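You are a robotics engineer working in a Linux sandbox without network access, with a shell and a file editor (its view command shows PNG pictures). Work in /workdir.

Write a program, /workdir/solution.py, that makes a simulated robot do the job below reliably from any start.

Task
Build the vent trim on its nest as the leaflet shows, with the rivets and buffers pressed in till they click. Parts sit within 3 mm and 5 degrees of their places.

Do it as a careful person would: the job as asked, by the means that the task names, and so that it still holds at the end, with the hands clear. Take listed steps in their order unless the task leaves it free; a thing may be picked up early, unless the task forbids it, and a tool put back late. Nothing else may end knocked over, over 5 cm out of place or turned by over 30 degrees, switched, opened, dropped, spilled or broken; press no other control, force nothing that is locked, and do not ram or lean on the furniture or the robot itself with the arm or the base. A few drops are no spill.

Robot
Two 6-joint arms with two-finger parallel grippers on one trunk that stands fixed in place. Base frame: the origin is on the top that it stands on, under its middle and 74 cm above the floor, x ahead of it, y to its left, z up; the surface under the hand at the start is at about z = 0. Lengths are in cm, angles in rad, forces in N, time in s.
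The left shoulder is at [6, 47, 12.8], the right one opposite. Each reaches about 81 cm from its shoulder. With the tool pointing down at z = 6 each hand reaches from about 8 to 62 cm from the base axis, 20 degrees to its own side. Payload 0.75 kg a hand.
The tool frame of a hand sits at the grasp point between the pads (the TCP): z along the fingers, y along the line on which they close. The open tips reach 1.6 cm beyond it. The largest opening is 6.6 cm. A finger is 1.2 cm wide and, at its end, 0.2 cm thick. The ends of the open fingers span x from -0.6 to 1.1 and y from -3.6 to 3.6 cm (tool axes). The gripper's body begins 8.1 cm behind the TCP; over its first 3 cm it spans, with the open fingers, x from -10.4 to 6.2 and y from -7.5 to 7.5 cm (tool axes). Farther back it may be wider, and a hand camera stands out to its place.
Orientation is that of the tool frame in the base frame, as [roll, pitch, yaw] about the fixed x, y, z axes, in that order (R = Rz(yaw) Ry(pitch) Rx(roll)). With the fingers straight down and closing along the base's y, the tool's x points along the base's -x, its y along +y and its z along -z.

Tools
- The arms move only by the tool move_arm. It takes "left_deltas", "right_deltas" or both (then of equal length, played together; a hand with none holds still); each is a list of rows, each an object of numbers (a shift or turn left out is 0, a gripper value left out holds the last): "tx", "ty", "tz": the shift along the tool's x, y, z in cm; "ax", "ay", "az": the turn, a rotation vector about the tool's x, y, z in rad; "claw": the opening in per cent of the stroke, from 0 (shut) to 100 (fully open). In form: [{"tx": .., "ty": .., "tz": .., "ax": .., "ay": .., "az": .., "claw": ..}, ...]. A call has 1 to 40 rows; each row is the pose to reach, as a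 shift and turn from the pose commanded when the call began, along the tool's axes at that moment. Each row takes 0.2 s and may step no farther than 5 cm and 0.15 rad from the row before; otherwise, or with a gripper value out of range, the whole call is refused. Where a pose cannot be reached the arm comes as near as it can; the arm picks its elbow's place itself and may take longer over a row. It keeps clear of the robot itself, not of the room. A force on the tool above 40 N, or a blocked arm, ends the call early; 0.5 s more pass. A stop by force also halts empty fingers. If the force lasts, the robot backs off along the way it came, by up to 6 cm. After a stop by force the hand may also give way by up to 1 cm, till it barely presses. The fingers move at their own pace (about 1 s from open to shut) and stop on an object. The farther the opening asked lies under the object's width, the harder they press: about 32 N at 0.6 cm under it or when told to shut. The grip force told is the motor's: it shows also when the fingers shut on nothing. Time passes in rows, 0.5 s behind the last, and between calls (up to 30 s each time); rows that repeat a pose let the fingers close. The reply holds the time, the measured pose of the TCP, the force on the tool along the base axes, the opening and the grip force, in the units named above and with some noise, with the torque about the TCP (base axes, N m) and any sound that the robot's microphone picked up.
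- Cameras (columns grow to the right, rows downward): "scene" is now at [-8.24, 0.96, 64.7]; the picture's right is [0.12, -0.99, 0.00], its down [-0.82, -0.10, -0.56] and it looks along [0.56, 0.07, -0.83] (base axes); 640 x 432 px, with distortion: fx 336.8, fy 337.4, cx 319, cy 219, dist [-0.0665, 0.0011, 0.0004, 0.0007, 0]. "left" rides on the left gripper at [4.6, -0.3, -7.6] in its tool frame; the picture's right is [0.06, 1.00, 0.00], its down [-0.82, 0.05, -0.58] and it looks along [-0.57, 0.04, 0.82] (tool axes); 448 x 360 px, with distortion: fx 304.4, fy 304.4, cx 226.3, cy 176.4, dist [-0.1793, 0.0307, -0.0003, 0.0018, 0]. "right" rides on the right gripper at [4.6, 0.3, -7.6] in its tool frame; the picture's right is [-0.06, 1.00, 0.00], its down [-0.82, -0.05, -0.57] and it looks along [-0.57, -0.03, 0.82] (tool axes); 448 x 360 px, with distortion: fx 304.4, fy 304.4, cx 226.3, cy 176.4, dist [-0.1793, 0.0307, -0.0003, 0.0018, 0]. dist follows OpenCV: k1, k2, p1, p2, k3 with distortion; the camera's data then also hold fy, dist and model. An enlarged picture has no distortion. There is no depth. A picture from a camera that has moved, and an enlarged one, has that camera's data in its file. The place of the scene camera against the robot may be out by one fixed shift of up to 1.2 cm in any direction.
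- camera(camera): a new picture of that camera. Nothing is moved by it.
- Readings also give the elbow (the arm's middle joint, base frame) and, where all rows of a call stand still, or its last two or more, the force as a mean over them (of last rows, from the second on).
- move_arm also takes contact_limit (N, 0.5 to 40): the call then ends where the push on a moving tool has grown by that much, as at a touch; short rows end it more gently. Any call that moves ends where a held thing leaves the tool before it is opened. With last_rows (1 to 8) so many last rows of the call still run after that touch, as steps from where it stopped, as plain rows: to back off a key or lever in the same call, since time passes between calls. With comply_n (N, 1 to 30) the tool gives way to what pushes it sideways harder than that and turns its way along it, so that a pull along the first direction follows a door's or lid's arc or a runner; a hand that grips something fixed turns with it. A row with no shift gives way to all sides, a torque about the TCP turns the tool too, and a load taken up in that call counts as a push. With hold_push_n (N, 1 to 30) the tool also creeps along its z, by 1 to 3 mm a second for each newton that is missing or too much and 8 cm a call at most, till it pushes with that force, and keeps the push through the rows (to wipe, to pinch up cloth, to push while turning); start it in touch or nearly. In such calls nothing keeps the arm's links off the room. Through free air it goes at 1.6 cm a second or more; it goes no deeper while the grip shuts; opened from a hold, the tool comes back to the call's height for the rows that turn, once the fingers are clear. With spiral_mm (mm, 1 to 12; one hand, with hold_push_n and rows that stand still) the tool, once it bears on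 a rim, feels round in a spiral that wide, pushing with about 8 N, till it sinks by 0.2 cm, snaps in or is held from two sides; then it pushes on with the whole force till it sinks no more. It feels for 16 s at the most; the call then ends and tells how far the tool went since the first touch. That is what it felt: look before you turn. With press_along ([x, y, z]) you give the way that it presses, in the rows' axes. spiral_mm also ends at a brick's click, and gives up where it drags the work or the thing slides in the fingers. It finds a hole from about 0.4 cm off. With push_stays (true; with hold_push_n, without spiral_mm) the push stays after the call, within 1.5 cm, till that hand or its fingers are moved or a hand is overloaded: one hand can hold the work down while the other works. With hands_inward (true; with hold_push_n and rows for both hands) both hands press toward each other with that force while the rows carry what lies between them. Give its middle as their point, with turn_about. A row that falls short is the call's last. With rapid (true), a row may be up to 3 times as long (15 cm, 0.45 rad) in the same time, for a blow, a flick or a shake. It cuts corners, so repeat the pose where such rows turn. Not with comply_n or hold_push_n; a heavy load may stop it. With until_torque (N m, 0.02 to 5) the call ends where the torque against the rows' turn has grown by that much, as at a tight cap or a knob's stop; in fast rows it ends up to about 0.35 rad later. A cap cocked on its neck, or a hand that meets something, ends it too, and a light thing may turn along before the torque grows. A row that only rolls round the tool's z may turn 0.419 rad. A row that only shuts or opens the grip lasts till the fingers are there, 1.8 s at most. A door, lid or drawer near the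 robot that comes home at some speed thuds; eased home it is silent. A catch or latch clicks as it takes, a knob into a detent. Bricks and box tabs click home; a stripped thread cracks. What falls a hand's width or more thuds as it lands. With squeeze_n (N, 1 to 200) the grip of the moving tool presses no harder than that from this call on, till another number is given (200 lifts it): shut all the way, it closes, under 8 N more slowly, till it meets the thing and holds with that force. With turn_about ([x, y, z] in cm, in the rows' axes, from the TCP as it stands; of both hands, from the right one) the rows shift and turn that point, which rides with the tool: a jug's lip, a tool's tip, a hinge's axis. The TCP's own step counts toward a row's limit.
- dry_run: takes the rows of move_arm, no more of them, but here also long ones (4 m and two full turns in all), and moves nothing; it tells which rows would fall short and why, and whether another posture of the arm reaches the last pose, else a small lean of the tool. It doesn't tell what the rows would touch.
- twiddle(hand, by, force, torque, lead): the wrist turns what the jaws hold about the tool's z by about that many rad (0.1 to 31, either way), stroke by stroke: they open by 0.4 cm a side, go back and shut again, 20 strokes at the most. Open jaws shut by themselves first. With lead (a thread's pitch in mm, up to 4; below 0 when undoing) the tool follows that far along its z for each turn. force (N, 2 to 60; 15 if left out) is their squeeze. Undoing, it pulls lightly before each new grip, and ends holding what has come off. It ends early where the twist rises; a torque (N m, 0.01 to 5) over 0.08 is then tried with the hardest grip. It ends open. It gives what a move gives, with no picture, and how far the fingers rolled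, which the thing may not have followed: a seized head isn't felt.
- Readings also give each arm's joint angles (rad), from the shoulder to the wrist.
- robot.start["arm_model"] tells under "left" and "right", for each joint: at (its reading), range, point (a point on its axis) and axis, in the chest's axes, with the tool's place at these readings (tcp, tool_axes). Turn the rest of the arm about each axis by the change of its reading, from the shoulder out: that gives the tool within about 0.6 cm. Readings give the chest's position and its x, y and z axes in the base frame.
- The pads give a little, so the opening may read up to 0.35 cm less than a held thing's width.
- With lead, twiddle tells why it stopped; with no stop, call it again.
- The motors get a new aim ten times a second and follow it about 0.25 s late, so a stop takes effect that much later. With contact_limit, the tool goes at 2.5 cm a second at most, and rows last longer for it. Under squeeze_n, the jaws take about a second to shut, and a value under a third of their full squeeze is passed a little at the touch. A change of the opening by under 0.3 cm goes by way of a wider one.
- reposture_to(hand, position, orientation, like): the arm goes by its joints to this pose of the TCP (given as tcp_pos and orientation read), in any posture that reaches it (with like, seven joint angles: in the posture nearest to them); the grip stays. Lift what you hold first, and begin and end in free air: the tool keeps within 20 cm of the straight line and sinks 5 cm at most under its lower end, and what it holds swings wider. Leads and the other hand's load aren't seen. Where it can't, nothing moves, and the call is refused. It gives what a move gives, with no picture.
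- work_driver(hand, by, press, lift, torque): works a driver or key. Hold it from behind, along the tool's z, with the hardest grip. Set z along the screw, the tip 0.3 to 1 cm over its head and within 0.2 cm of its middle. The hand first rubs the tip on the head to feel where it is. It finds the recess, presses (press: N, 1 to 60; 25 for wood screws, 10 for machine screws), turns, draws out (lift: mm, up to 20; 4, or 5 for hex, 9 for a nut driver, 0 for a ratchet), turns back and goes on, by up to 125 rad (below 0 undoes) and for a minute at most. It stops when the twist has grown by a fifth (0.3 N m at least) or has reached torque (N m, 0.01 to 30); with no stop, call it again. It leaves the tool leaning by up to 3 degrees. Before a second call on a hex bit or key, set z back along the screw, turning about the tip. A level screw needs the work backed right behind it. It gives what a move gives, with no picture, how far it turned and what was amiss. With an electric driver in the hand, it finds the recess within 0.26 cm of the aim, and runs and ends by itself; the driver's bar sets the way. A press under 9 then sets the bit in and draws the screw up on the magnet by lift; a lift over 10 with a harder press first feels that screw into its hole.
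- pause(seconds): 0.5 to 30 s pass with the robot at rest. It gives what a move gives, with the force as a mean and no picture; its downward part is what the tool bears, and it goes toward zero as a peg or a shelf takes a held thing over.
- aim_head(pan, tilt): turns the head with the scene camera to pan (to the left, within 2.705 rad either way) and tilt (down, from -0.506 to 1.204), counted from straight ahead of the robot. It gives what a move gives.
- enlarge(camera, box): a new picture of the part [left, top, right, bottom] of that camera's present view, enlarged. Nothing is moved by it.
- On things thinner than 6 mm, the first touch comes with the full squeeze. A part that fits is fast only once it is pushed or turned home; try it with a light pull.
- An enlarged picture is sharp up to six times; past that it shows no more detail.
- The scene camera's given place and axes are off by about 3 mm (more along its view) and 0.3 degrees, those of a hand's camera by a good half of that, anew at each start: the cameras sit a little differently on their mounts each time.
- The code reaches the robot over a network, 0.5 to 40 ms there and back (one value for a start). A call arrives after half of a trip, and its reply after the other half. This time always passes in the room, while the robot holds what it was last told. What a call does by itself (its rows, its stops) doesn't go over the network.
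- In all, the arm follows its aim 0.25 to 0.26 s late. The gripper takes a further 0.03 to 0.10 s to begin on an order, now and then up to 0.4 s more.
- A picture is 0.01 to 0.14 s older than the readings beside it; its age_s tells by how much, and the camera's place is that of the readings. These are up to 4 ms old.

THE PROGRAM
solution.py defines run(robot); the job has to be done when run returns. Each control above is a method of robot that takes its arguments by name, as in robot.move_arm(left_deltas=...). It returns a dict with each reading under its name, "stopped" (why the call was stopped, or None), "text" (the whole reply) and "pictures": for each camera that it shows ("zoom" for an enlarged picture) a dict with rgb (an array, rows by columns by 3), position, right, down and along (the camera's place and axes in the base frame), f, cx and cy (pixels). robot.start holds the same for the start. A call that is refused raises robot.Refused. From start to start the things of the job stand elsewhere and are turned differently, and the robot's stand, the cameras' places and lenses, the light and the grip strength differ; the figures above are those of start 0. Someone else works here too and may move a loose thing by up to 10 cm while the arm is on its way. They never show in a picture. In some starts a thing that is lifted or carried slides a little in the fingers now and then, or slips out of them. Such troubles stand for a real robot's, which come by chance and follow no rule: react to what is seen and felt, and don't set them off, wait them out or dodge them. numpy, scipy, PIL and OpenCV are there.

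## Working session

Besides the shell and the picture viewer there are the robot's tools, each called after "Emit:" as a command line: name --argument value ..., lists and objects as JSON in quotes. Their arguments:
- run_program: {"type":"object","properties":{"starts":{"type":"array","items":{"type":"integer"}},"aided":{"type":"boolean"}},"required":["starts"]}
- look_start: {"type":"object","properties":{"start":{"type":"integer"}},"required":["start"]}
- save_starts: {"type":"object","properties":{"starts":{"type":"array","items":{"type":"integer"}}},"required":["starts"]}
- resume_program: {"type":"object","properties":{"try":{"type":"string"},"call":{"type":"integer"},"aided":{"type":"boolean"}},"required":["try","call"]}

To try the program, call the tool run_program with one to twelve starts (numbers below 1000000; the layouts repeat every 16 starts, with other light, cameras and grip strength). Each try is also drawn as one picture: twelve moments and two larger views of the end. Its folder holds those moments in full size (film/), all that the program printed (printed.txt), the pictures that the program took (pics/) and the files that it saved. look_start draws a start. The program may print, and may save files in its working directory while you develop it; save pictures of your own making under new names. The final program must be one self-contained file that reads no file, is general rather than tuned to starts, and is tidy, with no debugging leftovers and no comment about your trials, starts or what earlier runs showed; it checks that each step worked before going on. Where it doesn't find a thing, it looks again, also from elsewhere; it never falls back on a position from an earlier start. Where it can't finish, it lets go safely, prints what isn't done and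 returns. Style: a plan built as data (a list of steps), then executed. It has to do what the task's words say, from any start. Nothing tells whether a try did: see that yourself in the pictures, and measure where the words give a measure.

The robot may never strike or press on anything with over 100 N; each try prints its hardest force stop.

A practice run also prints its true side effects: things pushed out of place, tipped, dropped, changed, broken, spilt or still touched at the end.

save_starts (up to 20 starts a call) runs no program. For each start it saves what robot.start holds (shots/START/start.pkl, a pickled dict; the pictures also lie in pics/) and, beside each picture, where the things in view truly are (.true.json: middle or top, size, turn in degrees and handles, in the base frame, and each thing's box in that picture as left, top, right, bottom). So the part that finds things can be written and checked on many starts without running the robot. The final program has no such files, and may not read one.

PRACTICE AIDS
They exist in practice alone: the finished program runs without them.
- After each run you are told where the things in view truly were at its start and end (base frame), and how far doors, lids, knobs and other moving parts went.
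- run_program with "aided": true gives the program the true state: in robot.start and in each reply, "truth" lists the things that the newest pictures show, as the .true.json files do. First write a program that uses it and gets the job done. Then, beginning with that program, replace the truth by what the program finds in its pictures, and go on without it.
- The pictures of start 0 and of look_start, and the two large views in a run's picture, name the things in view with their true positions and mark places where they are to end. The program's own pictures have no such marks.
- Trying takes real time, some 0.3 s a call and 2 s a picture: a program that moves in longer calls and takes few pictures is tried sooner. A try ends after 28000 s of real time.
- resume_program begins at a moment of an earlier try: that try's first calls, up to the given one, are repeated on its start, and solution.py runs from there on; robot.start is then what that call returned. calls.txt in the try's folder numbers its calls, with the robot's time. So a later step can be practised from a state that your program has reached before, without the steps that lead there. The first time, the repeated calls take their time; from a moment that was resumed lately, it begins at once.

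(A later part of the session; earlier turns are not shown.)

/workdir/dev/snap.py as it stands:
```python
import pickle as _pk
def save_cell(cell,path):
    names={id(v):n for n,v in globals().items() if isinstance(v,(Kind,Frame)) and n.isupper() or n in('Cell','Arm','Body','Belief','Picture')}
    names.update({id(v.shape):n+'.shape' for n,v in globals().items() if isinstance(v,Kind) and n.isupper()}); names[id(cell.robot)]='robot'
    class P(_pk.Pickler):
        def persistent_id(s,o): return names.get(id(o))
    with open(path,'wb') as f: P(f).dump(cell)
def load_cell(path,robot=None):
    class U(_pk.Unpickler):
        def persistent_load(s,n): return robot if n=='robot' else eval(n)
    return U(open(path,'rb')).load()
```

```bash
cd /workdir/dev; wc -l src/*.py debug.py snap.py; cat debug.py; cat src/i_survey.py
```

```text
   122 src/a_base.py
   184 src/b_shapes.py
   150 src/c_parts.py
   213 src/d_vision.py
   112 src/e_belief.py
   159 src/f_arm.py
   233 src/g_cell.py
   120 src/h_routes.py
   270 src/i_survey.py
   120 src/j_grasps.py
   195 src/k_handling.py
   108 src/l_task.py
   118 debug.py
    11 snap.py
  2115 total
# ---- development logging (not part of the final program)
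import pickle as _pk, time as _t, os as _os, traceback as _tb
np.set_printoptions(precision=2, suppress=True, linewidth=220)
cv2.setNumThreads(1)
try:
    import ctypes as _ct
        for _n in ('scipy_openblas_set_num_threads64_','scipy_openblas_set_num_threads','openblas_set_num_threads'):
            try: getattr(_ct.CDLL(_l),_n)(1)
            except Exception: pass
except Exception: pass
_out=open('out.txt','w',buffering=1); _T0=_t.time(); _os.makedirs('ov',exist_ok=True)
_S=dict(call=0,clock=0,truth={},moves=[],fits=[],n=0,wait=0)
def LOG(*a): print('[%d %.0f/%.0f]'%(_S['call'],_S['clock'],_t.time()-_T0),*a,file=_out)
class _Robot:
    def __init__(s,r): s._r=r; s.start=r.start; s.Refused=r.Refused
    def __getattr__(s,n):
        f=getattr(s._r,n)
        def g(**k):
            _S['call']+=1; t=_t.time(); r=f(**k); _S['wait']+=_t.time()-t; _S['clock']=r.get('clock',_S['clock'])
            if 'truth' in r: _S['truth']=r['truth']
            for p in r.get('pictures',{}).values(): p['call']=_S['call']
            if 'left_tcp_pos' in r:
                _S['last']=r
                extra=[l for l in r['text'].split('\n') if l and not l.startswith(('clock','left_','right_','chest','head pan','left joints allow','right joints allow','truth'))]
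                if extra: LOG('   TEXT',' | '.join(extra)[:400])
            return r
        return g
def _wrap(owner,name):
    def deco(f):
        old=owner[name] if isinstance(owner,dict) else getattr(owner,name)
        new=lambda *a,**k: f(old,*a,**k)
        if isinstance(owner,dict): owner[name]=new
        else: setattr(owner,name,new)
    return deco
@_wrap(Picture,'__init__')
def _(old,s,d): old(s,d); s.call=d.get('call',0); s.data={k:v for k,v in d.items() if k!='rgb'}
def _desc(T): return '%s tilt %.1f yaw %.1f'%(T[:3,3],np.degrees(tilt_of(T)),np.degrees(heading(T[:3,2] if tilt_of(T)>.3 else T[:3,0])))
def _truth(body):
    c=apply(body.pose(),(body.shape.low+body.shape.high)/2)[0]
    ts=[t for t in _S['truth'] if t['name'].endswith(body.kind.name)]
    if not ts: return ''
    t=min(ts,key=lambda t:length(c-t['centre'])); return '| err %s tilt %s'%(c-t['centre'],t['tilt'])
@_wrap(Cell,'fit')
def _(old,s,view,body):
    if body is s.spare: return old(s,view,body)
    fit,accept=old(s,view,body); cam=view.pose(); T=between(cam,body.pose()); kind=body.kind
    def save(tag):
        hid=lambda p:view.hidden(apply(cam,p),body); im=(255*(view.picture.rgb/255)**.6).astype('u1')
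        for P,col in ((T,(255,0,255)),(T@from_twist(fit.twist),(0,255,0))):
            c=Contour(view.picture,kind.shape,P,hid); u=np.rint(c.pixels).astype(int); im[u[:,1],u[:,0]]=col
        cv2.putText(im,'%d %s %s %.2f %s'%(view.picture.call,view.camera,kind.name,fit.support,tag),(3,im.shape[0]-6),0,.5,(255,255,0),1)
        cv2.imwrite('ov/%04d_%s_%s%s.jpg'%(view.picture.call,view.camera,kind.name.split()[-1],tag),im[...,::-1],[1,92])
    _S['lastfit']=save
    def acc():
        save(''); before=body.pose(); accept()
        _S['fits'].append(dict(call=view.picture.call,cam=view.camera,data=view.picture.data,kind=kind.name,T=T,fit=tuple(fit),W=body.pose(),C=view.pose(),arms={h:(a.pose(),a.width) for h,a in s.arms.items()},others=[(b.kind.name,b.pose()) for b in s.bodies if b is not body]))
        LOG('   see %s %s%d sup %.2f seen %.0f chi %.1f'%(view.camera[0],kind.name,body.index[0]//6-8,fit.support,fit.seen,fit.surprise),'d',before[:3,:3]@fit.twist[:3],_desc(body.pose()),_truth(body))
    return fit,acc
@_wrap(Cell,'observe')
def _(old,s,view,body,*a,**k):
    fit=old(s,view,body,*a,**k)
    if fit.support<=SEEN and fit.seen and body is not s.spare: _S['lastfit']('_MISS'); LOG('   MISS',view.camera,body.kind.name,'sup %.2f seen %.0f'%(fit.support,fit.seen),_truth(body))
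    return fit
@_wrap(Cell,'examine')
def _(old,s,views,body,*a):
    r=old(s,views,body,*a); LOG('  examined %s %.2f'%(body.kind.name,r),_desc(body.pose()),_truth(body)); return r
@_wrap(Arm,'synchronise')
def _(old,s):
    t,c,g=s.tip(),_S['clock'],s.sag; old(s); LOG('   sync',s.side[0],'moved',s.tip()[:3,3]-t[:3,3],'%.1fs'%(_S['clock']-c),'sag',(g*1e3).round())
@_wrap(Arm,'follow')
def _(old,s,tips,*a,**k):
    q0=s.joints
    try: old(s,tips,*a,**k)
    finally:
        _S['moves'].append(dict(call=_S['call'],side=s.side,q0=q0,q=s.joints,want=s.joints_at(tips[-1]),cmd=s.command,friction=s.friction,sag=s.sag,a=a,k=k,held=s.held and s.held.kind.name))
        LOG('  move',s.side[0],len(tips),'to',tips[-1][:3,3],'lean %.0f'%np.degrees(lean_of(tips[-1])),'miss',s.tip()[:3,3]-tips[-1][:3,3],'%.1f mrad'%(1e3*length(to_twist(between(s.tip(),tips[-1]))[3:])),'F',np.array(_S['last'][s.side+'_contact_force']),'w',s.width)
@_wrap(Arm,'grip')
def _(old,s,*a,**k): old(s,*a,**k); LOG('  grip',s.side[0],a,'w',s.width,'F',_S['last'][s.side+'_grip_force'])
@_wrap(Trouble,'__init__')
def _(old,s,*a): old(s,*a); LOG('TROUBLE',*a)
@_wrap(globals(),'identify')
def _(old,cell,camera,kinds,patch,*a):
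    n=len(cell.bodies); old(cell,camera,kinds,patch,*a)
    LOG('  patch',patch.points.mean(0)[:2],'w %.1f'%patch.weight,[b.kind.name for b in cell.bodies[n:]])
for _n in ('pick','put_down','seat_part','press','recover','lay_aside','release','calibrate','park','inspect','overview','comb','scan'):
    @_wrap(globals(),_n)
    def _(old,*a,_n=_n,**k):
        if _n!='park': LOG('==',_n)
        return old(*a,**k)
@_wrap(Cell,'judge')
def _(old,*a): _S['verdict']=old(*a); return _S['verdict']
@_wrap(globals(),'adopt')
def _(old,cell,views,*a):
    b=old(cell,views,*a)
    if b:
        LOG('  ADOPT',b.kind.name,[v.camera[0] for v in views],'%.2f'%_S['verdict'].support,_desc(b.pose()),_truth(b))
        for v in views:
            im=(255*(v.picture.rgb/255)**.6).astype('u1'); u=np.rint(Contour(v.picture,b.shape,between(v.pose(),b.pose())).pixels).astype(int); im[u[:,1],u[:,0]]=(0,255,0)
            cv2.imwrite('ov/%04d_%s_%s_new.jpg'%(v.picture.call,v.camera,b.kind.name.split()[-1]),im[...,::-1],[1,92])
    return b
@_wrap(globals(),'misfit')
def _(old,b,s):
    r=old(b,s)
    if r[0]<2: LOG('  misfit %s %.2f %.2f'%(b.kind.name,*r))
    return r
@_wrap(globals(),'plan_move')
def _(old,*a):
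    m=old(*a); g=m.body.pose()@m.grasp
    LOG('== plan %s cost %.1f %s w %.1f lean %.0f at'%(m.body.kind.name,m.cost,m.arm.side,m.width,np.degrees(lean_of(g))),_desc(m.body.pose()),'' if m.spot is None else 'VIA '+_desc(m.spot)); return m
@_wrap(globals(),'advance')
def _(old,cell,step):
    LOG('=====',step.what); _os.makedirs('snap',exist_ok=True); save_cell(cell,'snap/%d.pkl'%_S['call']); return old(cell,step)
@_wrap(globals(),'run')
def _(old,robot):
    try: old(_Robot(robot))
    except BaseException: LOG(_tb.format_exc()); print("CRASH",_tb.format_exc()[-400:])
    finally: LOG('END wait %.0f'%_S['wait']); _pk.dump({k:_S[k] for k in ('moves','fits')},open('dbg.pkl','wb'))
# ------------------------------------------------------------------ finding things

FOUND = 0.57                                        # the support asked of a thing that is seen anew
LEAST_PATCH = 1.2                                   # the length of stray edges that is worth a look

Patch = namedtuple("Patch", "points weight")


def trusted(cell, bodies):
    return [body for body in bodies if cell.doubt(body) < 2]


def missing(cell, kinds):
    return [kind for kind in kinds if len(trusted(cell, cell.known(kind))) < kind.count]


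def coloured(view, kind, pose):
    """Whether a stud shows its colour: buffers are yellow, rivets as pale as the bench."""
    pixels = view.pixels(apply(pose, kind.shape.cloud[kind.shape.cloud[:, Z] > 0]))
    around = pixels.mean(0) + np.ptp(pixels, axis=0).max() * unit(pixels - pixels.mean(0))
    (red, _, blue), backdrop = np.median(sample(view.picture.smooth, np.array([pixels, around])), 1)
    return red > 0.7 * backdrop[0] and (blue < 0.5 * red) == (kind is BUFFER)


def plausible(cell, view, kind, pose):
    """Whether a thing can lie so: inside no other, and either at rest on the bench or touching another."""
    points = apply(pose, kind.shape.cloud[::1 + len(kind.shape.cloud) // 300])
    near = [(body.shape, apply(np.linalg.inv(body.pose()), points)) for body in cell.bodies]
    near = [(shape, local) for shape, local in near if ((local > shape.low - 1) & (local < shape.high + 1)).all(1).any()]
    if any(shape.inside(local).mean() > 0.15 for shape, local in near):
        return False
    at_rest = any(length(pose[Z] - rest[Z]) < 0.3 for rest in kind.rests)
    return ((at_rest or any(cdist(local[::3], shape.cloud).min() < 0.4 for shape, local in near))
            and (not kind.round or coloured(view, kind, pose)))


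def adopt(cell, views, guesses, least=FOUND):
    """Takes the best of some guesses (kind, pose) as a new body, if the views bear it out."""
    body, before, options = cell.spare, cell.remember(), []
    for kind, pose in guesses:
        for leeway, handicap in ((RESTING, 0.0), (ASKEW, 0.06)):
            body.set(kind, pose)
            support, seen, _ = cell.judge(views, body, leeway)
            if support - handicap > least and seen > 2 * length(kind.shape.corners).max():
                if kind is LEAFLET or plausible(cell, views[0], kind, body.pose()):
                    options.append(((support - handicap - 0.4) * np.sqrt(seen), kind, pose, leeway))
            cell.recall(before)
            if not 0.4 < support < WELL_SEEN or kind is LEAFLET:
                break
    if not options:
        return None
    _, kind, pose, leeway = max(options, key=lambda option: option[0])
    body.set(kind, pose)
    cell.judge(views, body, leeway)
    cell.bodies.append(body)
    cell.spare = Body(cell.belief)
    return body


def find_large(cell, kind, level=0.0):
    """Searches the whole bench for a large thing, and looks closely at the likeliest places."""
    view = cell.look("scene")
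    for _, pose in sweep(view.picture, view.pose(), kind, np.eye(4), np.array([34.0, 0, level]), (38, 66), 6):
        close = cell.look("scene", apply(pose, kind.shape.corners), 2.5)
        if adopt(cell, [close], guesses_in(close, [kind], pose[:3, 3], 2.5)):
            return


def find_leaflet(cell):
    """The leaflet stands somewhere behind the nest and faces it."""
    view, nest = cell.look("scene"), cell.known(NEST)[0].pose()
    poses = []
    for x, y, yaw in product((-5, 0, 5), (14, 18, 22), (-0.1, 0.1)):
        cell.spare.set(LEAFLET, nest @ shift(x, y) @ turn(Z, yaw))
        cell.spare.loosen([2.0, 1.5, 0.01, 0.01, 0.01, 2.5])
        poses.append(cell.spare.pose() @ from_twist(cell.fit(view, cell.spare)[0].twist))
    adopt(cell, [view], [(LEAFLET, pose) for pose in poses], SEEN)


def stray_edges(view, level):
    """Rows of (x, y, z, length) for the edges on a level that no known thing explains."""
    strength, camera = length(view.picture.edge_map), view.pose()
    rows, columns = np.nonzero((strength > 0.3) & view.bare(level))
    points = view.picture.on_level(camera, np.c_[columns, rows], level + 0.6)
    return np.c_[points, strength[rows, columns] * length(points - camera[:3, 3]) / view.picture.focal[0]]


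def clusters(marks):
    """Groups weighted points that lie close together, the strongest group first."""
    if not len(marks):
        return []
    cells = tuple(((marks[:, :2] - marks[:, :2].min(0)) / 0.25).astype(int).T)
    grid = np.zeros(np.max(cells, 1) + 1, bool)
    grid[cells] = True
    labels = ndimage.label(ndimage.binary_dilation(grid), np.ones((3, 3)))[0][cells]
    groups = [marks[labels == label] for label in np.flatnonzero(np.bincount(labels, marks[:, 3]) > LEAST_PATCH)]
    return sorted((Patch(group[:, :3], group[:, 3].sum()) for group in groups), key=lambda patch: -patch.weight)


def guesses_in(view, kinds, centre, reach, mask=True):
    """The likeliest kinds and poses of a part within reach of a centre."""
    guesses = []
    for kind in kinds:
        found = [option for rest in kind.rests + kind.leans
                 for option in sweep(view.picture, view.pose(), kind, rest, centre, reach, 2, mask)]
        best = sorted(found, key=lambda option: -option[0])[:4]
        guesses += [(kind, pose) for score, pose in best if score > max(0.25, 0.7 * best[0][0])]
    return guesses


def identify(cell, camera, kinds, patch, level):
    """Looks closely at a patch and adopts the parts that lie in it."""
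    view = cell.look(camera, patch.points, 2.0)
    pixels = view.pixels(patch.points).clip(0, view.picture.size - 1).astype(int)
    for _ in range(6):
        bare = view.bare(level)
        left = patch.points[bare[pixels[:, 1], pixels[:, 0]], :2]
        if len(left) * patch.weight < LEAST_PATCH * len(patch.points) / 2:
            return
        centre, extent = np.r_[(left.min(0) + left.max(0)) / 2, level], np.ptp(left, axis=0)
        fitting = [kind for kind in kinds if length(kind.shape.high - kind.shape.low) < 2 * length(extent) + 1]
        guesses = guesses_in(view, fitting, centre, extent / 2 + 0.8, bare)
        if not adopt(cell, [view], guesses, SEEN if kinds is STUDS else FOUND):
            return


def inspect(cell, kind, pose, reach=2.0, levels=(0.0,)):
    """Looks from two sides for parts of a kind near a pose, and tells anew how they lie."""
    radius = length(kind.shape.corners).max()
    point = np.r_[pose[:2, 3], min(pose[Z, 3], max(levels) + 1)]
    arm = face(cell, point, 12 + 1.3 * (reach + radius))
    for body in cell.loose(kind):
        if length(body.centre() - point) < reach + 1:
            cell.bodies.remove(body)
    ring = np.c_[disc(*point[:2], reach + radius - 1), np.full(32, point[Z])]
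    views = [cell.look(camera, ring) for camera in (arm.side, "scene") if len(cell.outlook(camera).visible(ring))]
    guesses = [guess for view, level in product(views, levels)
               for guess in guesses_in(view, [kind], np.r_[point[:2], level], reach)]
    while adopt(cell, views, [(kind, pose), *guesses]) and kind.count > 1:
        pose = cell.bodies[-1].pose()
        guesses = [guess for guess in guesses if length(guess[1][:2, 3] - pose[:2, 3]) > 1.3]


def scan(cell, camera, kinds, level=0.0):
    """Searches all that a camera sees for missing parts. One view can mislead about a stud, so it gets a second."""
    tiles, old = 3 if camera == "scene" else 2, list(cell.bodies)
    views = [cell.enlarge(camera, (np.array(tile) + 0.5) / tiles * cell.lenses[camera].size, 1.04 / tiles)
             for tile in product(range(tiles), repeat=2)]
    for patch in clusters(np.concatenate([stray_edges(view, level) for view in views]))[:30]:
        if missing(cell, kinds):
            identify(cell, camera, kinds, patch, level)
    for body in sorted(cell.bodies, key=lambda body: heading(body.centre() - SHOULDER["right"])):
        if body.kind.round and body in cell.bodies and body not in old:
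            with suppress(Trouble):
                inspect(cell, body.kind, body.pose(), levels=[level])
            if all(length(other.centre() - body.centre()) > 3 for other in cell.known(body.kind)):
                cell.failures += [body.centre()] * 2


def overview(cell, kind):
    """Searches with the scene camera, once the arms are out of its way and what is gone is forgotten."""
    for arm in cell.arms.values():
        park(arm)
    for body in [body for kind in (HOLDER, *FRAMES, *RODS, *STUDS) for body in cell.loose(kind)]:
        if (cell.track(body, ["scene"], RESTING) or 1) < 0.4:
            cell.bodies.remove(body)
    for level in (0.0, NEST_TOP):
        if missing(cell, [kind]):
            for large in missing(cell, (HOLDER, *FRAMES)):
                find_large(cell, large, level)
            for kinds in (RODS, STUDS):
                if missing(cell, kinds):
                    scan(cell, "scene", kinds, level)


def comb(cell, kind, point):
    """Searches around a point with a hand's camera."""
    if kind in FRAMES:
        return inspect(cell, kind, shift(*point), 9.0)
    scan(cell, face(cell, point, 28).side, STUDS if kind.round else RODS)


def seek(cell, kind):
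    """The loose parts of a kind. If none is known that can be trusted, ever wider searches are made."""
    nest, levels = cell.known(NEST)[0].pose(), np.cumsum([0, NEST_TOP, CARRIER_TOP, COVER_TOP])
    leads = [body.pose() for body in cell.loose(kind)] + [cell.last_seen.pop(kind) for _ in {kind} & set(cell.last_seen)]
    origin = (leads + [nest])[0][:3, 3]
    bench = sorted(product(range(10, 71, 15), range(-60, 61, 20), [0.5]), key=lambda point: length(point - origin))
    work = sorted(nest @ shift(*mirrored((10, 4), (10, -4), (3.5, 4), (3.5, -4)).T, 2.5),
                  key=lambda pose: length(pose[:3, 3] - origin))
    searches = [*[partial(inspect, cell, kind, pose, 3.0, levels if length(between(nest, pose)[:2, 3]) < 19 else [0.0])
                  for pose in leads],
                partial(overview, cell, kind),
                *[partial(comb, cell, kind, np.array(point)) for point in bench[:4]],
                *[partial(inspect, cell, kind, pose, 4.5, levels[1:]) for pose in work],
                *[partial(comb, cell, kind, np.array(point)) for point in bench[4:]]]
    for search in searches:
        if trusted(cell, cell.loose(kind)):
            break
        with suppress(Trouble):
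            search()
    if not cell.loose(kind):
        raise Trouble(f"no {kind.name} is to be found")
    return cell.loose(kind)


def calibrate_fingers(cell, view):
    """The open fingers show how the camera sits on the hand."""
    pose, slope = cell.belief.relate(view, view.arm)
    spread = cell.belief.spread(slope) + 9 * JITTER
    fit = fit_shape(view.picture, finger_shape(STROKE, sections=2), pose, spread, None)
    if fit.support > SEEN:
        cell.belief.update(slope, spread, fit)


def study(cell, view, marks):
    """Fits the marks to a hand's picture, the clearest first; returns how well each was borne out."""
    cell.belief.fade(view.arm.flex, 0.0, FLEX)
    calibrate_fingers(cell, view)
    near = [body for body in marks if length(between(view.pose(), body.pose())[:3, 3]) < 45]
    sights = {body: len(cell.in_sight(view.camera, body)) / (3 if body.kind is NEST else 1) for body in near}
    return [cell.observe(view, body).support for body in sorted(near, key=sights.get, reverse=True) if sights[body] > 60]


def calibrate(cell, arm):
    """Looks at the large things from widely different postures, which shows the arm's errors."""
    marks = [body for body in cell.bodies if body.kind is not LEAFLET and not body.kind.round]
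    spots = [apply(body.pose(), [x, 0, 0])[0] for body in marks if body.kind in FIXTURES + FRAMES
             for x in ((-11, 11) if body.kind is NEST else (0,))]
    tips = np.concatenate([viewpoints(arm, spot, 23) for spot in spots])
    joints, visited = arm.joints_at(tips) * [1.5, 1, 1, 1, 1, 0.4], [arm.joints * [1.5, 1, 1, 1, 1, 0.4]]
    chosen = []
    for _ in range(7):
        chosen.append(cdist(joints, visited).min(1).argmax())
        visited.append(joints[chosen[-1]])
    pictures = []
    for tip in sorted(tips[chosen], key=lambda tip: arm.joints_at(tip)[5]):
        with suppress(Trouble):
            travel(arm, tip, STROKE)
            pictures.append(cell.look(arm.side).picture)
    joints, before, outcomes = arm.joints, cell.remember(), []
    for first in range(len(pictures)):              # a false match in the first picture would spoil the rest
        cell.recall(before)
        supports = [support for picture in pictures[first:] + pictures[:first]
                    for support in study(cell, cell.view(arm.side, picture), marks)]
        outcomes.append((np.mean(supports), cell.remember()))
        best = sorted(support for support, _ in outcomes)[-2:]
        if len(best) == 2 and best[0] > max(0.68, best[1] - 0.02):
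            break
    cell.recall(max(outcomes, key=lambda outcome: outcome[0], default=(0, before))[1])
    cell.belief.fade(arm.flex, 0.0, FLEX)
    arm.joints = joints


def survey(cell):
    find_large(cell, NEST)
    if missing(cell, [NEST]):
        raise Trouble("the nest is not to be seen")
    cell.fitted += cell.known(NEST)
    for arm in cell.arms.values():
        park(arm)
    cell.track(cell.known(NEST)[0], ["scene"])
    find_leaflet(cell)
    for kind in (HOLDER, *FRAMES):
        find_large(cell, kind)
    scan(cell, "scene", RODS)
    for arm in cell.arms.values():
        calibrate(cell, arm)
        park(arm)
    scan(cell, "scene", STUDS)
```

```bash
cd /workdir/dev; cat src/g_cell.py; cat src/l_task.py
```

```text
# ------------------------------------------------------------------ the work cell

JITTER = np.diag([0.012] * 3 + [0.0008] * 3) ** 2
STILL = [0.0] * 6
RESTING = [0.4, 0.4, 0.01, 0.01, 0.01, 0.4]         # how a thing may have slid on its support
ASKEW = [0.3, 0.3, 0.3, 0.5, 0.5, 0.5]              # how it may have slipped or tipped
SEEN, WELL_SEEN = 0.5, 0.75                         # shares of an outline that the picture bears out
BENCH = np.array([65.0, 43.0])                      # half the bench's length and depth, about the nest

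POLE_BALLS = np.array([(0, 0, -1, 6.0), (0, 0, 5, 4.5)] + [(-0.25 * z, 0, z, 3.8) for z in range(10, 50, 5)])
FOOT_BALLS = np.array([(0, 0, 2, 7.5), (0, 0, 11, 7.0), (0, 0, 17, 5.0), (-11, 0, 2, 8.0)]
                      + [(8 * np.cos(a), 8 * np.sin(a), 0, 2.4) for a in np.arange(20) * np.pi / 10])
STAND_BALLS = np.concatenate([POLE_BALLS] + [FOOT_BALLS + [x, y, 0, 0] for x, y, _ in SHOULDER.values()])


Verdict = namedtuple("Verdict", "support seen surprise")


def behind(balls, points, eye):
    """Which points lie behind any of the balls, seen from the eye."""
    depth = unit(eye - points) @ (eye - balls[:, :3]).T
    return ((length(eye - balls[:, :3]) ** 2 - depth ** 2 < balls[:, 3] ** 2)
            & (depth > 0) & (depth < length(eye - points)[:, None] + balls[:, 3] / 2)).any(1)


class View:
    """A fresh picture as a frame; it holds until an arm moves."""

    def __init__(self, cell, camera, picture):
        self.cell, self.camera, self.picture, self.arm = cell, camera, picture, cell.arms.get(camera)
        self.errors = self.arm.mount if self.arm else cell.scene_errors

    def unknowns(self):
        return [*(self.arm.unknowns() if self.arm else ()), *self.errors]

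    def pose(self):
        error = from_twist(self.cell.belief.mean[self.errors])
        if self.arm:
            return self.arm.pose() @ self.arm.camera_seat @ error
        return self.picture.read_pose @ error

    def pixels(self, points):
        return self.picture.project(apply(np.linalg.inv(self.pose()), points))

    def hidden(self, points, ignore=None):
        """Which points, in the base frame, lie behind the robot or a known thing."""
        eye = self.pose()[:3, 3]
        rays = unit(eye - points)
        solids = [(body.pose(), body.shape) for body in self.cell.bodies if body is not ignore]
        balls = [STAND_BALLS]
        for arm in self.cell.arms.values():
            solids.append((arm.pose(), finger_shape(round(arm.width, 1), grown=0.08)))
            balls.append(arm.link_balls(arm.joints))
            if arm is not self.arm:
                balls.append(moved_balls(arm.pose(), HAND_BALLS))
        hidden = behind(np.concatenate(balls), points, eye)
        for pose, shape in solids:
            inward = np.linalg.inv(pose)
            hidden[~hidden] = shape.hides(apply(inward, (points + 0.25 * rays)[~hidden]), apply(inward, eye)[0])
        return hidden

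    def visible(self, points, ignore=None):
        points = points[self.picture.shows(self.pixels(points))]
        return points[~self.hidden(points, ignore)]

    def bare(self, level):
        """A mask of the pixels that should show the bare bench or, at its level, the bare nest."""
        pixels = np.stack(np.meshgrid(*[np.arange(2, size, 4) for size in self.picture.size]), -1)
        points = self.picture.on_level(self.pose(), pixels.reshape(-1, 2), level)
        local = apply(np.linalg.inv(self.cell.known(NEST)[0].pose()), points)
        bare = NEST.shape.inside(local - 0.1 * UP) if level else (np.abs(local[:, :2]) < BENCH - 1.5).all(1)
        bare[bare] = ~self.hidden(points[bare])
        bare = cv2.erode(np.uint8(bare).reshape(pixels.shape[:2]), np.ones((3, 3)))
        return cv2.resize(bare, self.picture.size, interpolation=cv2.INTER_NEAREST) > 0


class Cell:
    """The robot and everything it knows about its surroundings."""

    def __init__(self, robot):
        self.robot, self.belief, self.heard, self.last_seen = robot, Belief(), "", {}
        self.bodies, self.fitted, self.failures = [], [], []        # failures: where a part could not be had
        self.random = np.random.default_rng(0)
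        self.lenses = {camera: Picture(data) for camera, data in robot.start["pictures"].items()}
        self.scene_errors = self.belief.add([0.7] * 3 + [0.005] * 3)
        self.arms = {side: Arm(self, side) for side in SHOULDER}
        self.spare = Body(self.belief)

    def act(self, control, **arguments):
        try:
            reply = getattr(self.robot, control)(**arguments)
        except self.robot.Refused as refusal:
            raise Trouble(str(refusal)) from refusal
        for arm in self.arms.values():
            arm.read(reply)
        self.heard += reply["text"]
        return reply

    def known(self, kind):
        return [body for body in self.bodies if body.kind is kind]

    def loose(self, kind):
        return [body for body in self.known(kind) if body not in self.fitted]

    def forget(self, body):
        self.bodies.remove(body)
        self.last_seen[body.kind] = body.pose()

    def doubt(self, body):
        return sum(length(place - body.centre()) < 1 for place in self.failures)

    def remember(self):
        return self.belief.mean.copy(), self.belief.covariance.copy(), [body.anchor for body in self.bodies]

    def recall(self, memory):
        self.belief.mean, self.belief.covariance = memory[0].copy(), memory[1].copy()
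        for body, anchor in zip(self.bodies, memory[2]):
            body.anchor = anchor

    def other(self, arm):
        return next(other for other in self.arms.values() if other is not arm)

    # Looking

    def outlook(self, camera):
        """What a camera would see now, without taking a picture."""
        return View(self, camera, self.lenses[camera])

    def look(self, camera, points=None, margin=1.0):
        """A picture; with points, one enlarged to show those of them that are in view."""
        if points is None:
            return self.view(camera, Picture(self.robot.camera(camera=camera)["pictures"][camera]))
        outlook = self.outlook(camera)
        size = outlook.picture.size
        pixels = outlook.pixels(points).clip(0, size)
        border = margin * outlook.picture.focal[0] / length(points - outlook.pose()[:3, 3]).min()
        share = np.clip(((np.ptp(pixels, axis=0) + 2 * border) / size).max(), 1 / 6, 1)
        if share > 0.85:
            return self.look(camera)
        return self.enlarge(camera, (pixels.min(0) + pixels.max(0)) / 2, share)

    def enlarge(self, camera, centre, share):
        size = self.lenses[camera].size
        corner = np.clip(centre - share * size / 2, 0, size - share * size)
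        frame = np.rint(np.r_[corner, corner + share * size]).astype(int).tolist()
        return self.view(camera, Picture(self.robot.enlarge(camera=camera, box=frame)["pictures"]["zoom"]))

    def view(self, camera, picture):
        """A hand's picture also tells where the arm has crept to since its last reading."""
        view = View(self, camera, picture)
        if view.arm:
            view.arm.joints = joints_for(camera, view.picture.read_pose @ np.linalg.inv(view.arm.camera_seat))
        return view

    def fit(self, view, body):
        """Fits a body to a view. Returns the fit and a function that takes it into the belief."""
        pose, slope = self.belief.relate(view, body)
        spread, camera = self.belief.spread(slope) + JITTER, view.pose()
        fit = fit_shape(view.picture, body.shape, pose, spread, lambda points: view.hidden(apply(camera, points), body))

        def accept():
            self.belief.update(slope, spread, fit)
            body.fold()

        return fit, accept

    def observe(self, view, body):
        fit, accept = self.fit(view, body)
        if fit.support > SEEN and fit.surprise < 30:
            accept()
        return fit

    def judge(self, views, body, leeway):
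        """Takes in views of a body that has moved by about the leeway, and sums up their fits."""
        body.loosen(leeway)
        _, _, support, seen, surprise = zip(*[self.observe(view, body) for view in views])
        return Verdict(np.average(support, weights=np.sqrt(seen) + 1e-9), sum(seen), max(surprise))

    def examine(self, views, body, leeway):
        """Takes in views of a body, which is held to have moved only if that fits them better."""
        before, outcomes = self.remember(), []
        for scale, handicap in ((0, 0.0), (1, 0.04), (3, 0.1)):
            self.recall(before)
            support, _, surprise = self.judge(views, body, scale * np.array(leeway))
            outcomes.append((support - handicap - 0.01 * max(surprise - 10, 0), support, self.remember()))
            if outcomes[-1][0] > WELL_SEEN - handicap or not np.any(leeway):
                break
        _, support, memory = max(outcomes, key=lambda outcome: outcome[0])
        self.recall(memory)
        return support

    def in_sight(self, camera, body):
        """The points of a body's outline that a camera can see."""
        outlook, pose = self.outlook(camera), body.pose()
        outline = body.shape.outline(between(pose, outlook.pose())[:3, 3])[0]
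        return outlook.visible(apply(pose, outline[::4]), body)

    def track(self, body, cameras, leeway=STILL, beside=None):
        """Looks at a body with each camera that can see it; returns how well they bore it out, if any could."""
        views = []
        for camera in cameras:
            points = self.in_sight(camera, body)
            if len(points) >= 10:
                views.append(self.look(camera, points, 1.2 if beside is None else 2.0))
                if beside is not None:
                    self.observe(views[-1], beside)
        return self.examine(views, body, leeway) if views else None

    # Keeping clear

    def clearance(self, arm, ignore=()):
        """A function for the least gap between sets of balls and everything but the arm itself."""
        things = [body for body in self.bodies if body.kind is not LEAFLET and body not in (arm.held, *ignore)]
        cloud = np.concatenate([apply(body.pose(), body.shape.cloud) for body in things])
        tree = cKDTree(cloud, balanced_tree=False)
        other = self.other(arm)
        others = STAND_BALLS if other in ignore else np.r_[STAND_BALLS, other.balls() + [0, 0, 0, 2.0]]
        bench = np.linalg.inv(self.known(NEST)[0].pose())
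        boards = [body.shape.planes[0] @ np.linalg.inv(body.pose()) for body in self.known(LEAFLET)]

        def gap(balls):
            if len(balls) > 100:
                return np.concatenate([gap(some) for some in np.array_split(balls, 1 + len(balls) // 100)])
            centres, radii = balls[..., :3].reshape(-1, 3), balls[..., 3].ravel()
            distance = np.minimum(centres[:, Z], BENCH[X] - apply(bench, centres)[:, X])
            distance = np.minimum(distance, (cdist(centres, others[:, :3]) - others[:, 3]).min(1))
            for planes in boards:
                distance = np.minimum(distance, (centres @ planes[:, :3].T + planes[:, 3]).max(1) - 0.3)
            low = centres[:, Z] - radii < cloud[:, Z].max() + 1.5
            distance[low] = np.minimum(distance[low], tree.query(centres[low], eps=0.1, distance_upper_bound=6)[0])
            return (distance - radii).reshape(balls.shape[:-1]).min(-1)

        return gap
# ------------------------------------------------------------------ the job

Step = namedtuple("Step", "what kind base seat")


def over(holes_at, z):
    return [shift(x, y, z) for x, y in holes_at]


RIM_SEAT, BAR_SEAT = shift(0, -1.3, CARRIER_TOP), shift(0, 3.8, CARRIER_TOP)
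PLAN = [
    Step("carrier on the nest's pins", CARRIER, NEST, shift(*(NEST_PINS - EAR_HOLES)[0], NEST_TOP)),
    *[Step("long vane in a middle pocket", LONG_VANE, CARRIER, shift(x, -1.3, POCKET_FLOOR)) for x in (-2, 2)],
    *[Step("short vane in an outer pocket", SHORT_VANE, CARRIER, shift(x, -0.8, POCKET_FLOOR)) for x in (-6, 6)],
    Step("rim on the carrier", RIM, CARRIER, RIM_SEAT),
    Step("closing bar on the carrier", BAR, CARRIER, BAR_SEAT),
    *[Step("rivet in the rim", RIVET, CARRIER, RIM_SEAT @ hole) for hole in over(RIM_HOLES, COVER_TOP)],
    *[Step("rivet in the closing bar", RIVET, CARRIER, BAR_SEAT @ hole) for hole in over(BAR_HOLES, COVER_TOP)],
    *[Step("buffer in a tab", BUFFER, CARRIER, hole) for hole in over(TAB_HOLES, CARRIER_TOP)],
]
ATTEMPTS = 14


def occupant(cell, step):
    """The part that sits in a step's seat, if there is one; a stud may still stand proud."""
    seat = cell.known(step.base)[0].pose() @ step.seat
    for body in cell.loose(step.kind):
        sideways, height = misfit(body, seat)
        if sideways < 0.35 and height < (1.2 if step.kind.round else 0.3):
            return body
    return None


def advance(cell, step):
    """Does the next thing that a step needs; returns whether the step is done."""
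    base, body = cell.known(step.base)[0], occupant(cell, step)
    if body and (not step.kind.round or clicked(cell)):
        body.hand_to(base)
        cell.fitted.append(body)
        return True
    if body:
        press(cell, body, base, step.seat)
        return False
    move = plan_move(cell, seek(cell, step.kind), base.pose() @ step.seat)
    try:
        pick(cell, move)
    except Trouble:
        cell.failures.append(move.body.centre())
        raise
    cell.heard = ""
    if move.spot is None:
        seat_part(cell, move.arm, base, step.seat)
    else:
        put_down(cell, move.arm, laid(step.kind, move.spot) @ step.kind.symmetries)
    return False


def recover(cell):
    """Gets both hands empty and off the work after a trouble."""
    for arm in cell.arms.values():
        if arm.held:
            arm.grip(0.0)
            if arm.width < 0.2:
                cell.forget(arm.held)
                arm.held = None
        if arm.tip()[Z, 3] < NEST_TOP + HOVER:
            arm.slide(shift(z=HOVER) @ arm.tip())
        if arm.held:
            lay_aside(cell, arm)


def carry_out(cell, step):
    """Works at a step until it is done; returns whether it is."""
    troubled = False
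    for _ in range(ATTEMPTS):
        try:
            if troubled:
                recover(cell)
            troubled = False
            if advance(cell, step):
                return True
        except Trouble as trouble:
            print(f"{step.what}: {trouble}")
            troubled = True
    return False


def withdraw(cell):
    """Leaves both hands empty and clear of the work."""
    for _ in range(3):
        with suppress(Trouble):
            recover(cell)
            for arm in cell.arms.values():
                park(arm)
            return


def run(robot):
    cell, done = Cell(robot), 0
    try:
        survey(cell)
        while done < len(PLAN) and carry_out(cell, PLAN[done]):
            done += 1
        withdraw(cell)
    except Trouble as trouble:
        print(trouble)
    for step in PLAN[done:]:
        print("Not done:", step.what)
```

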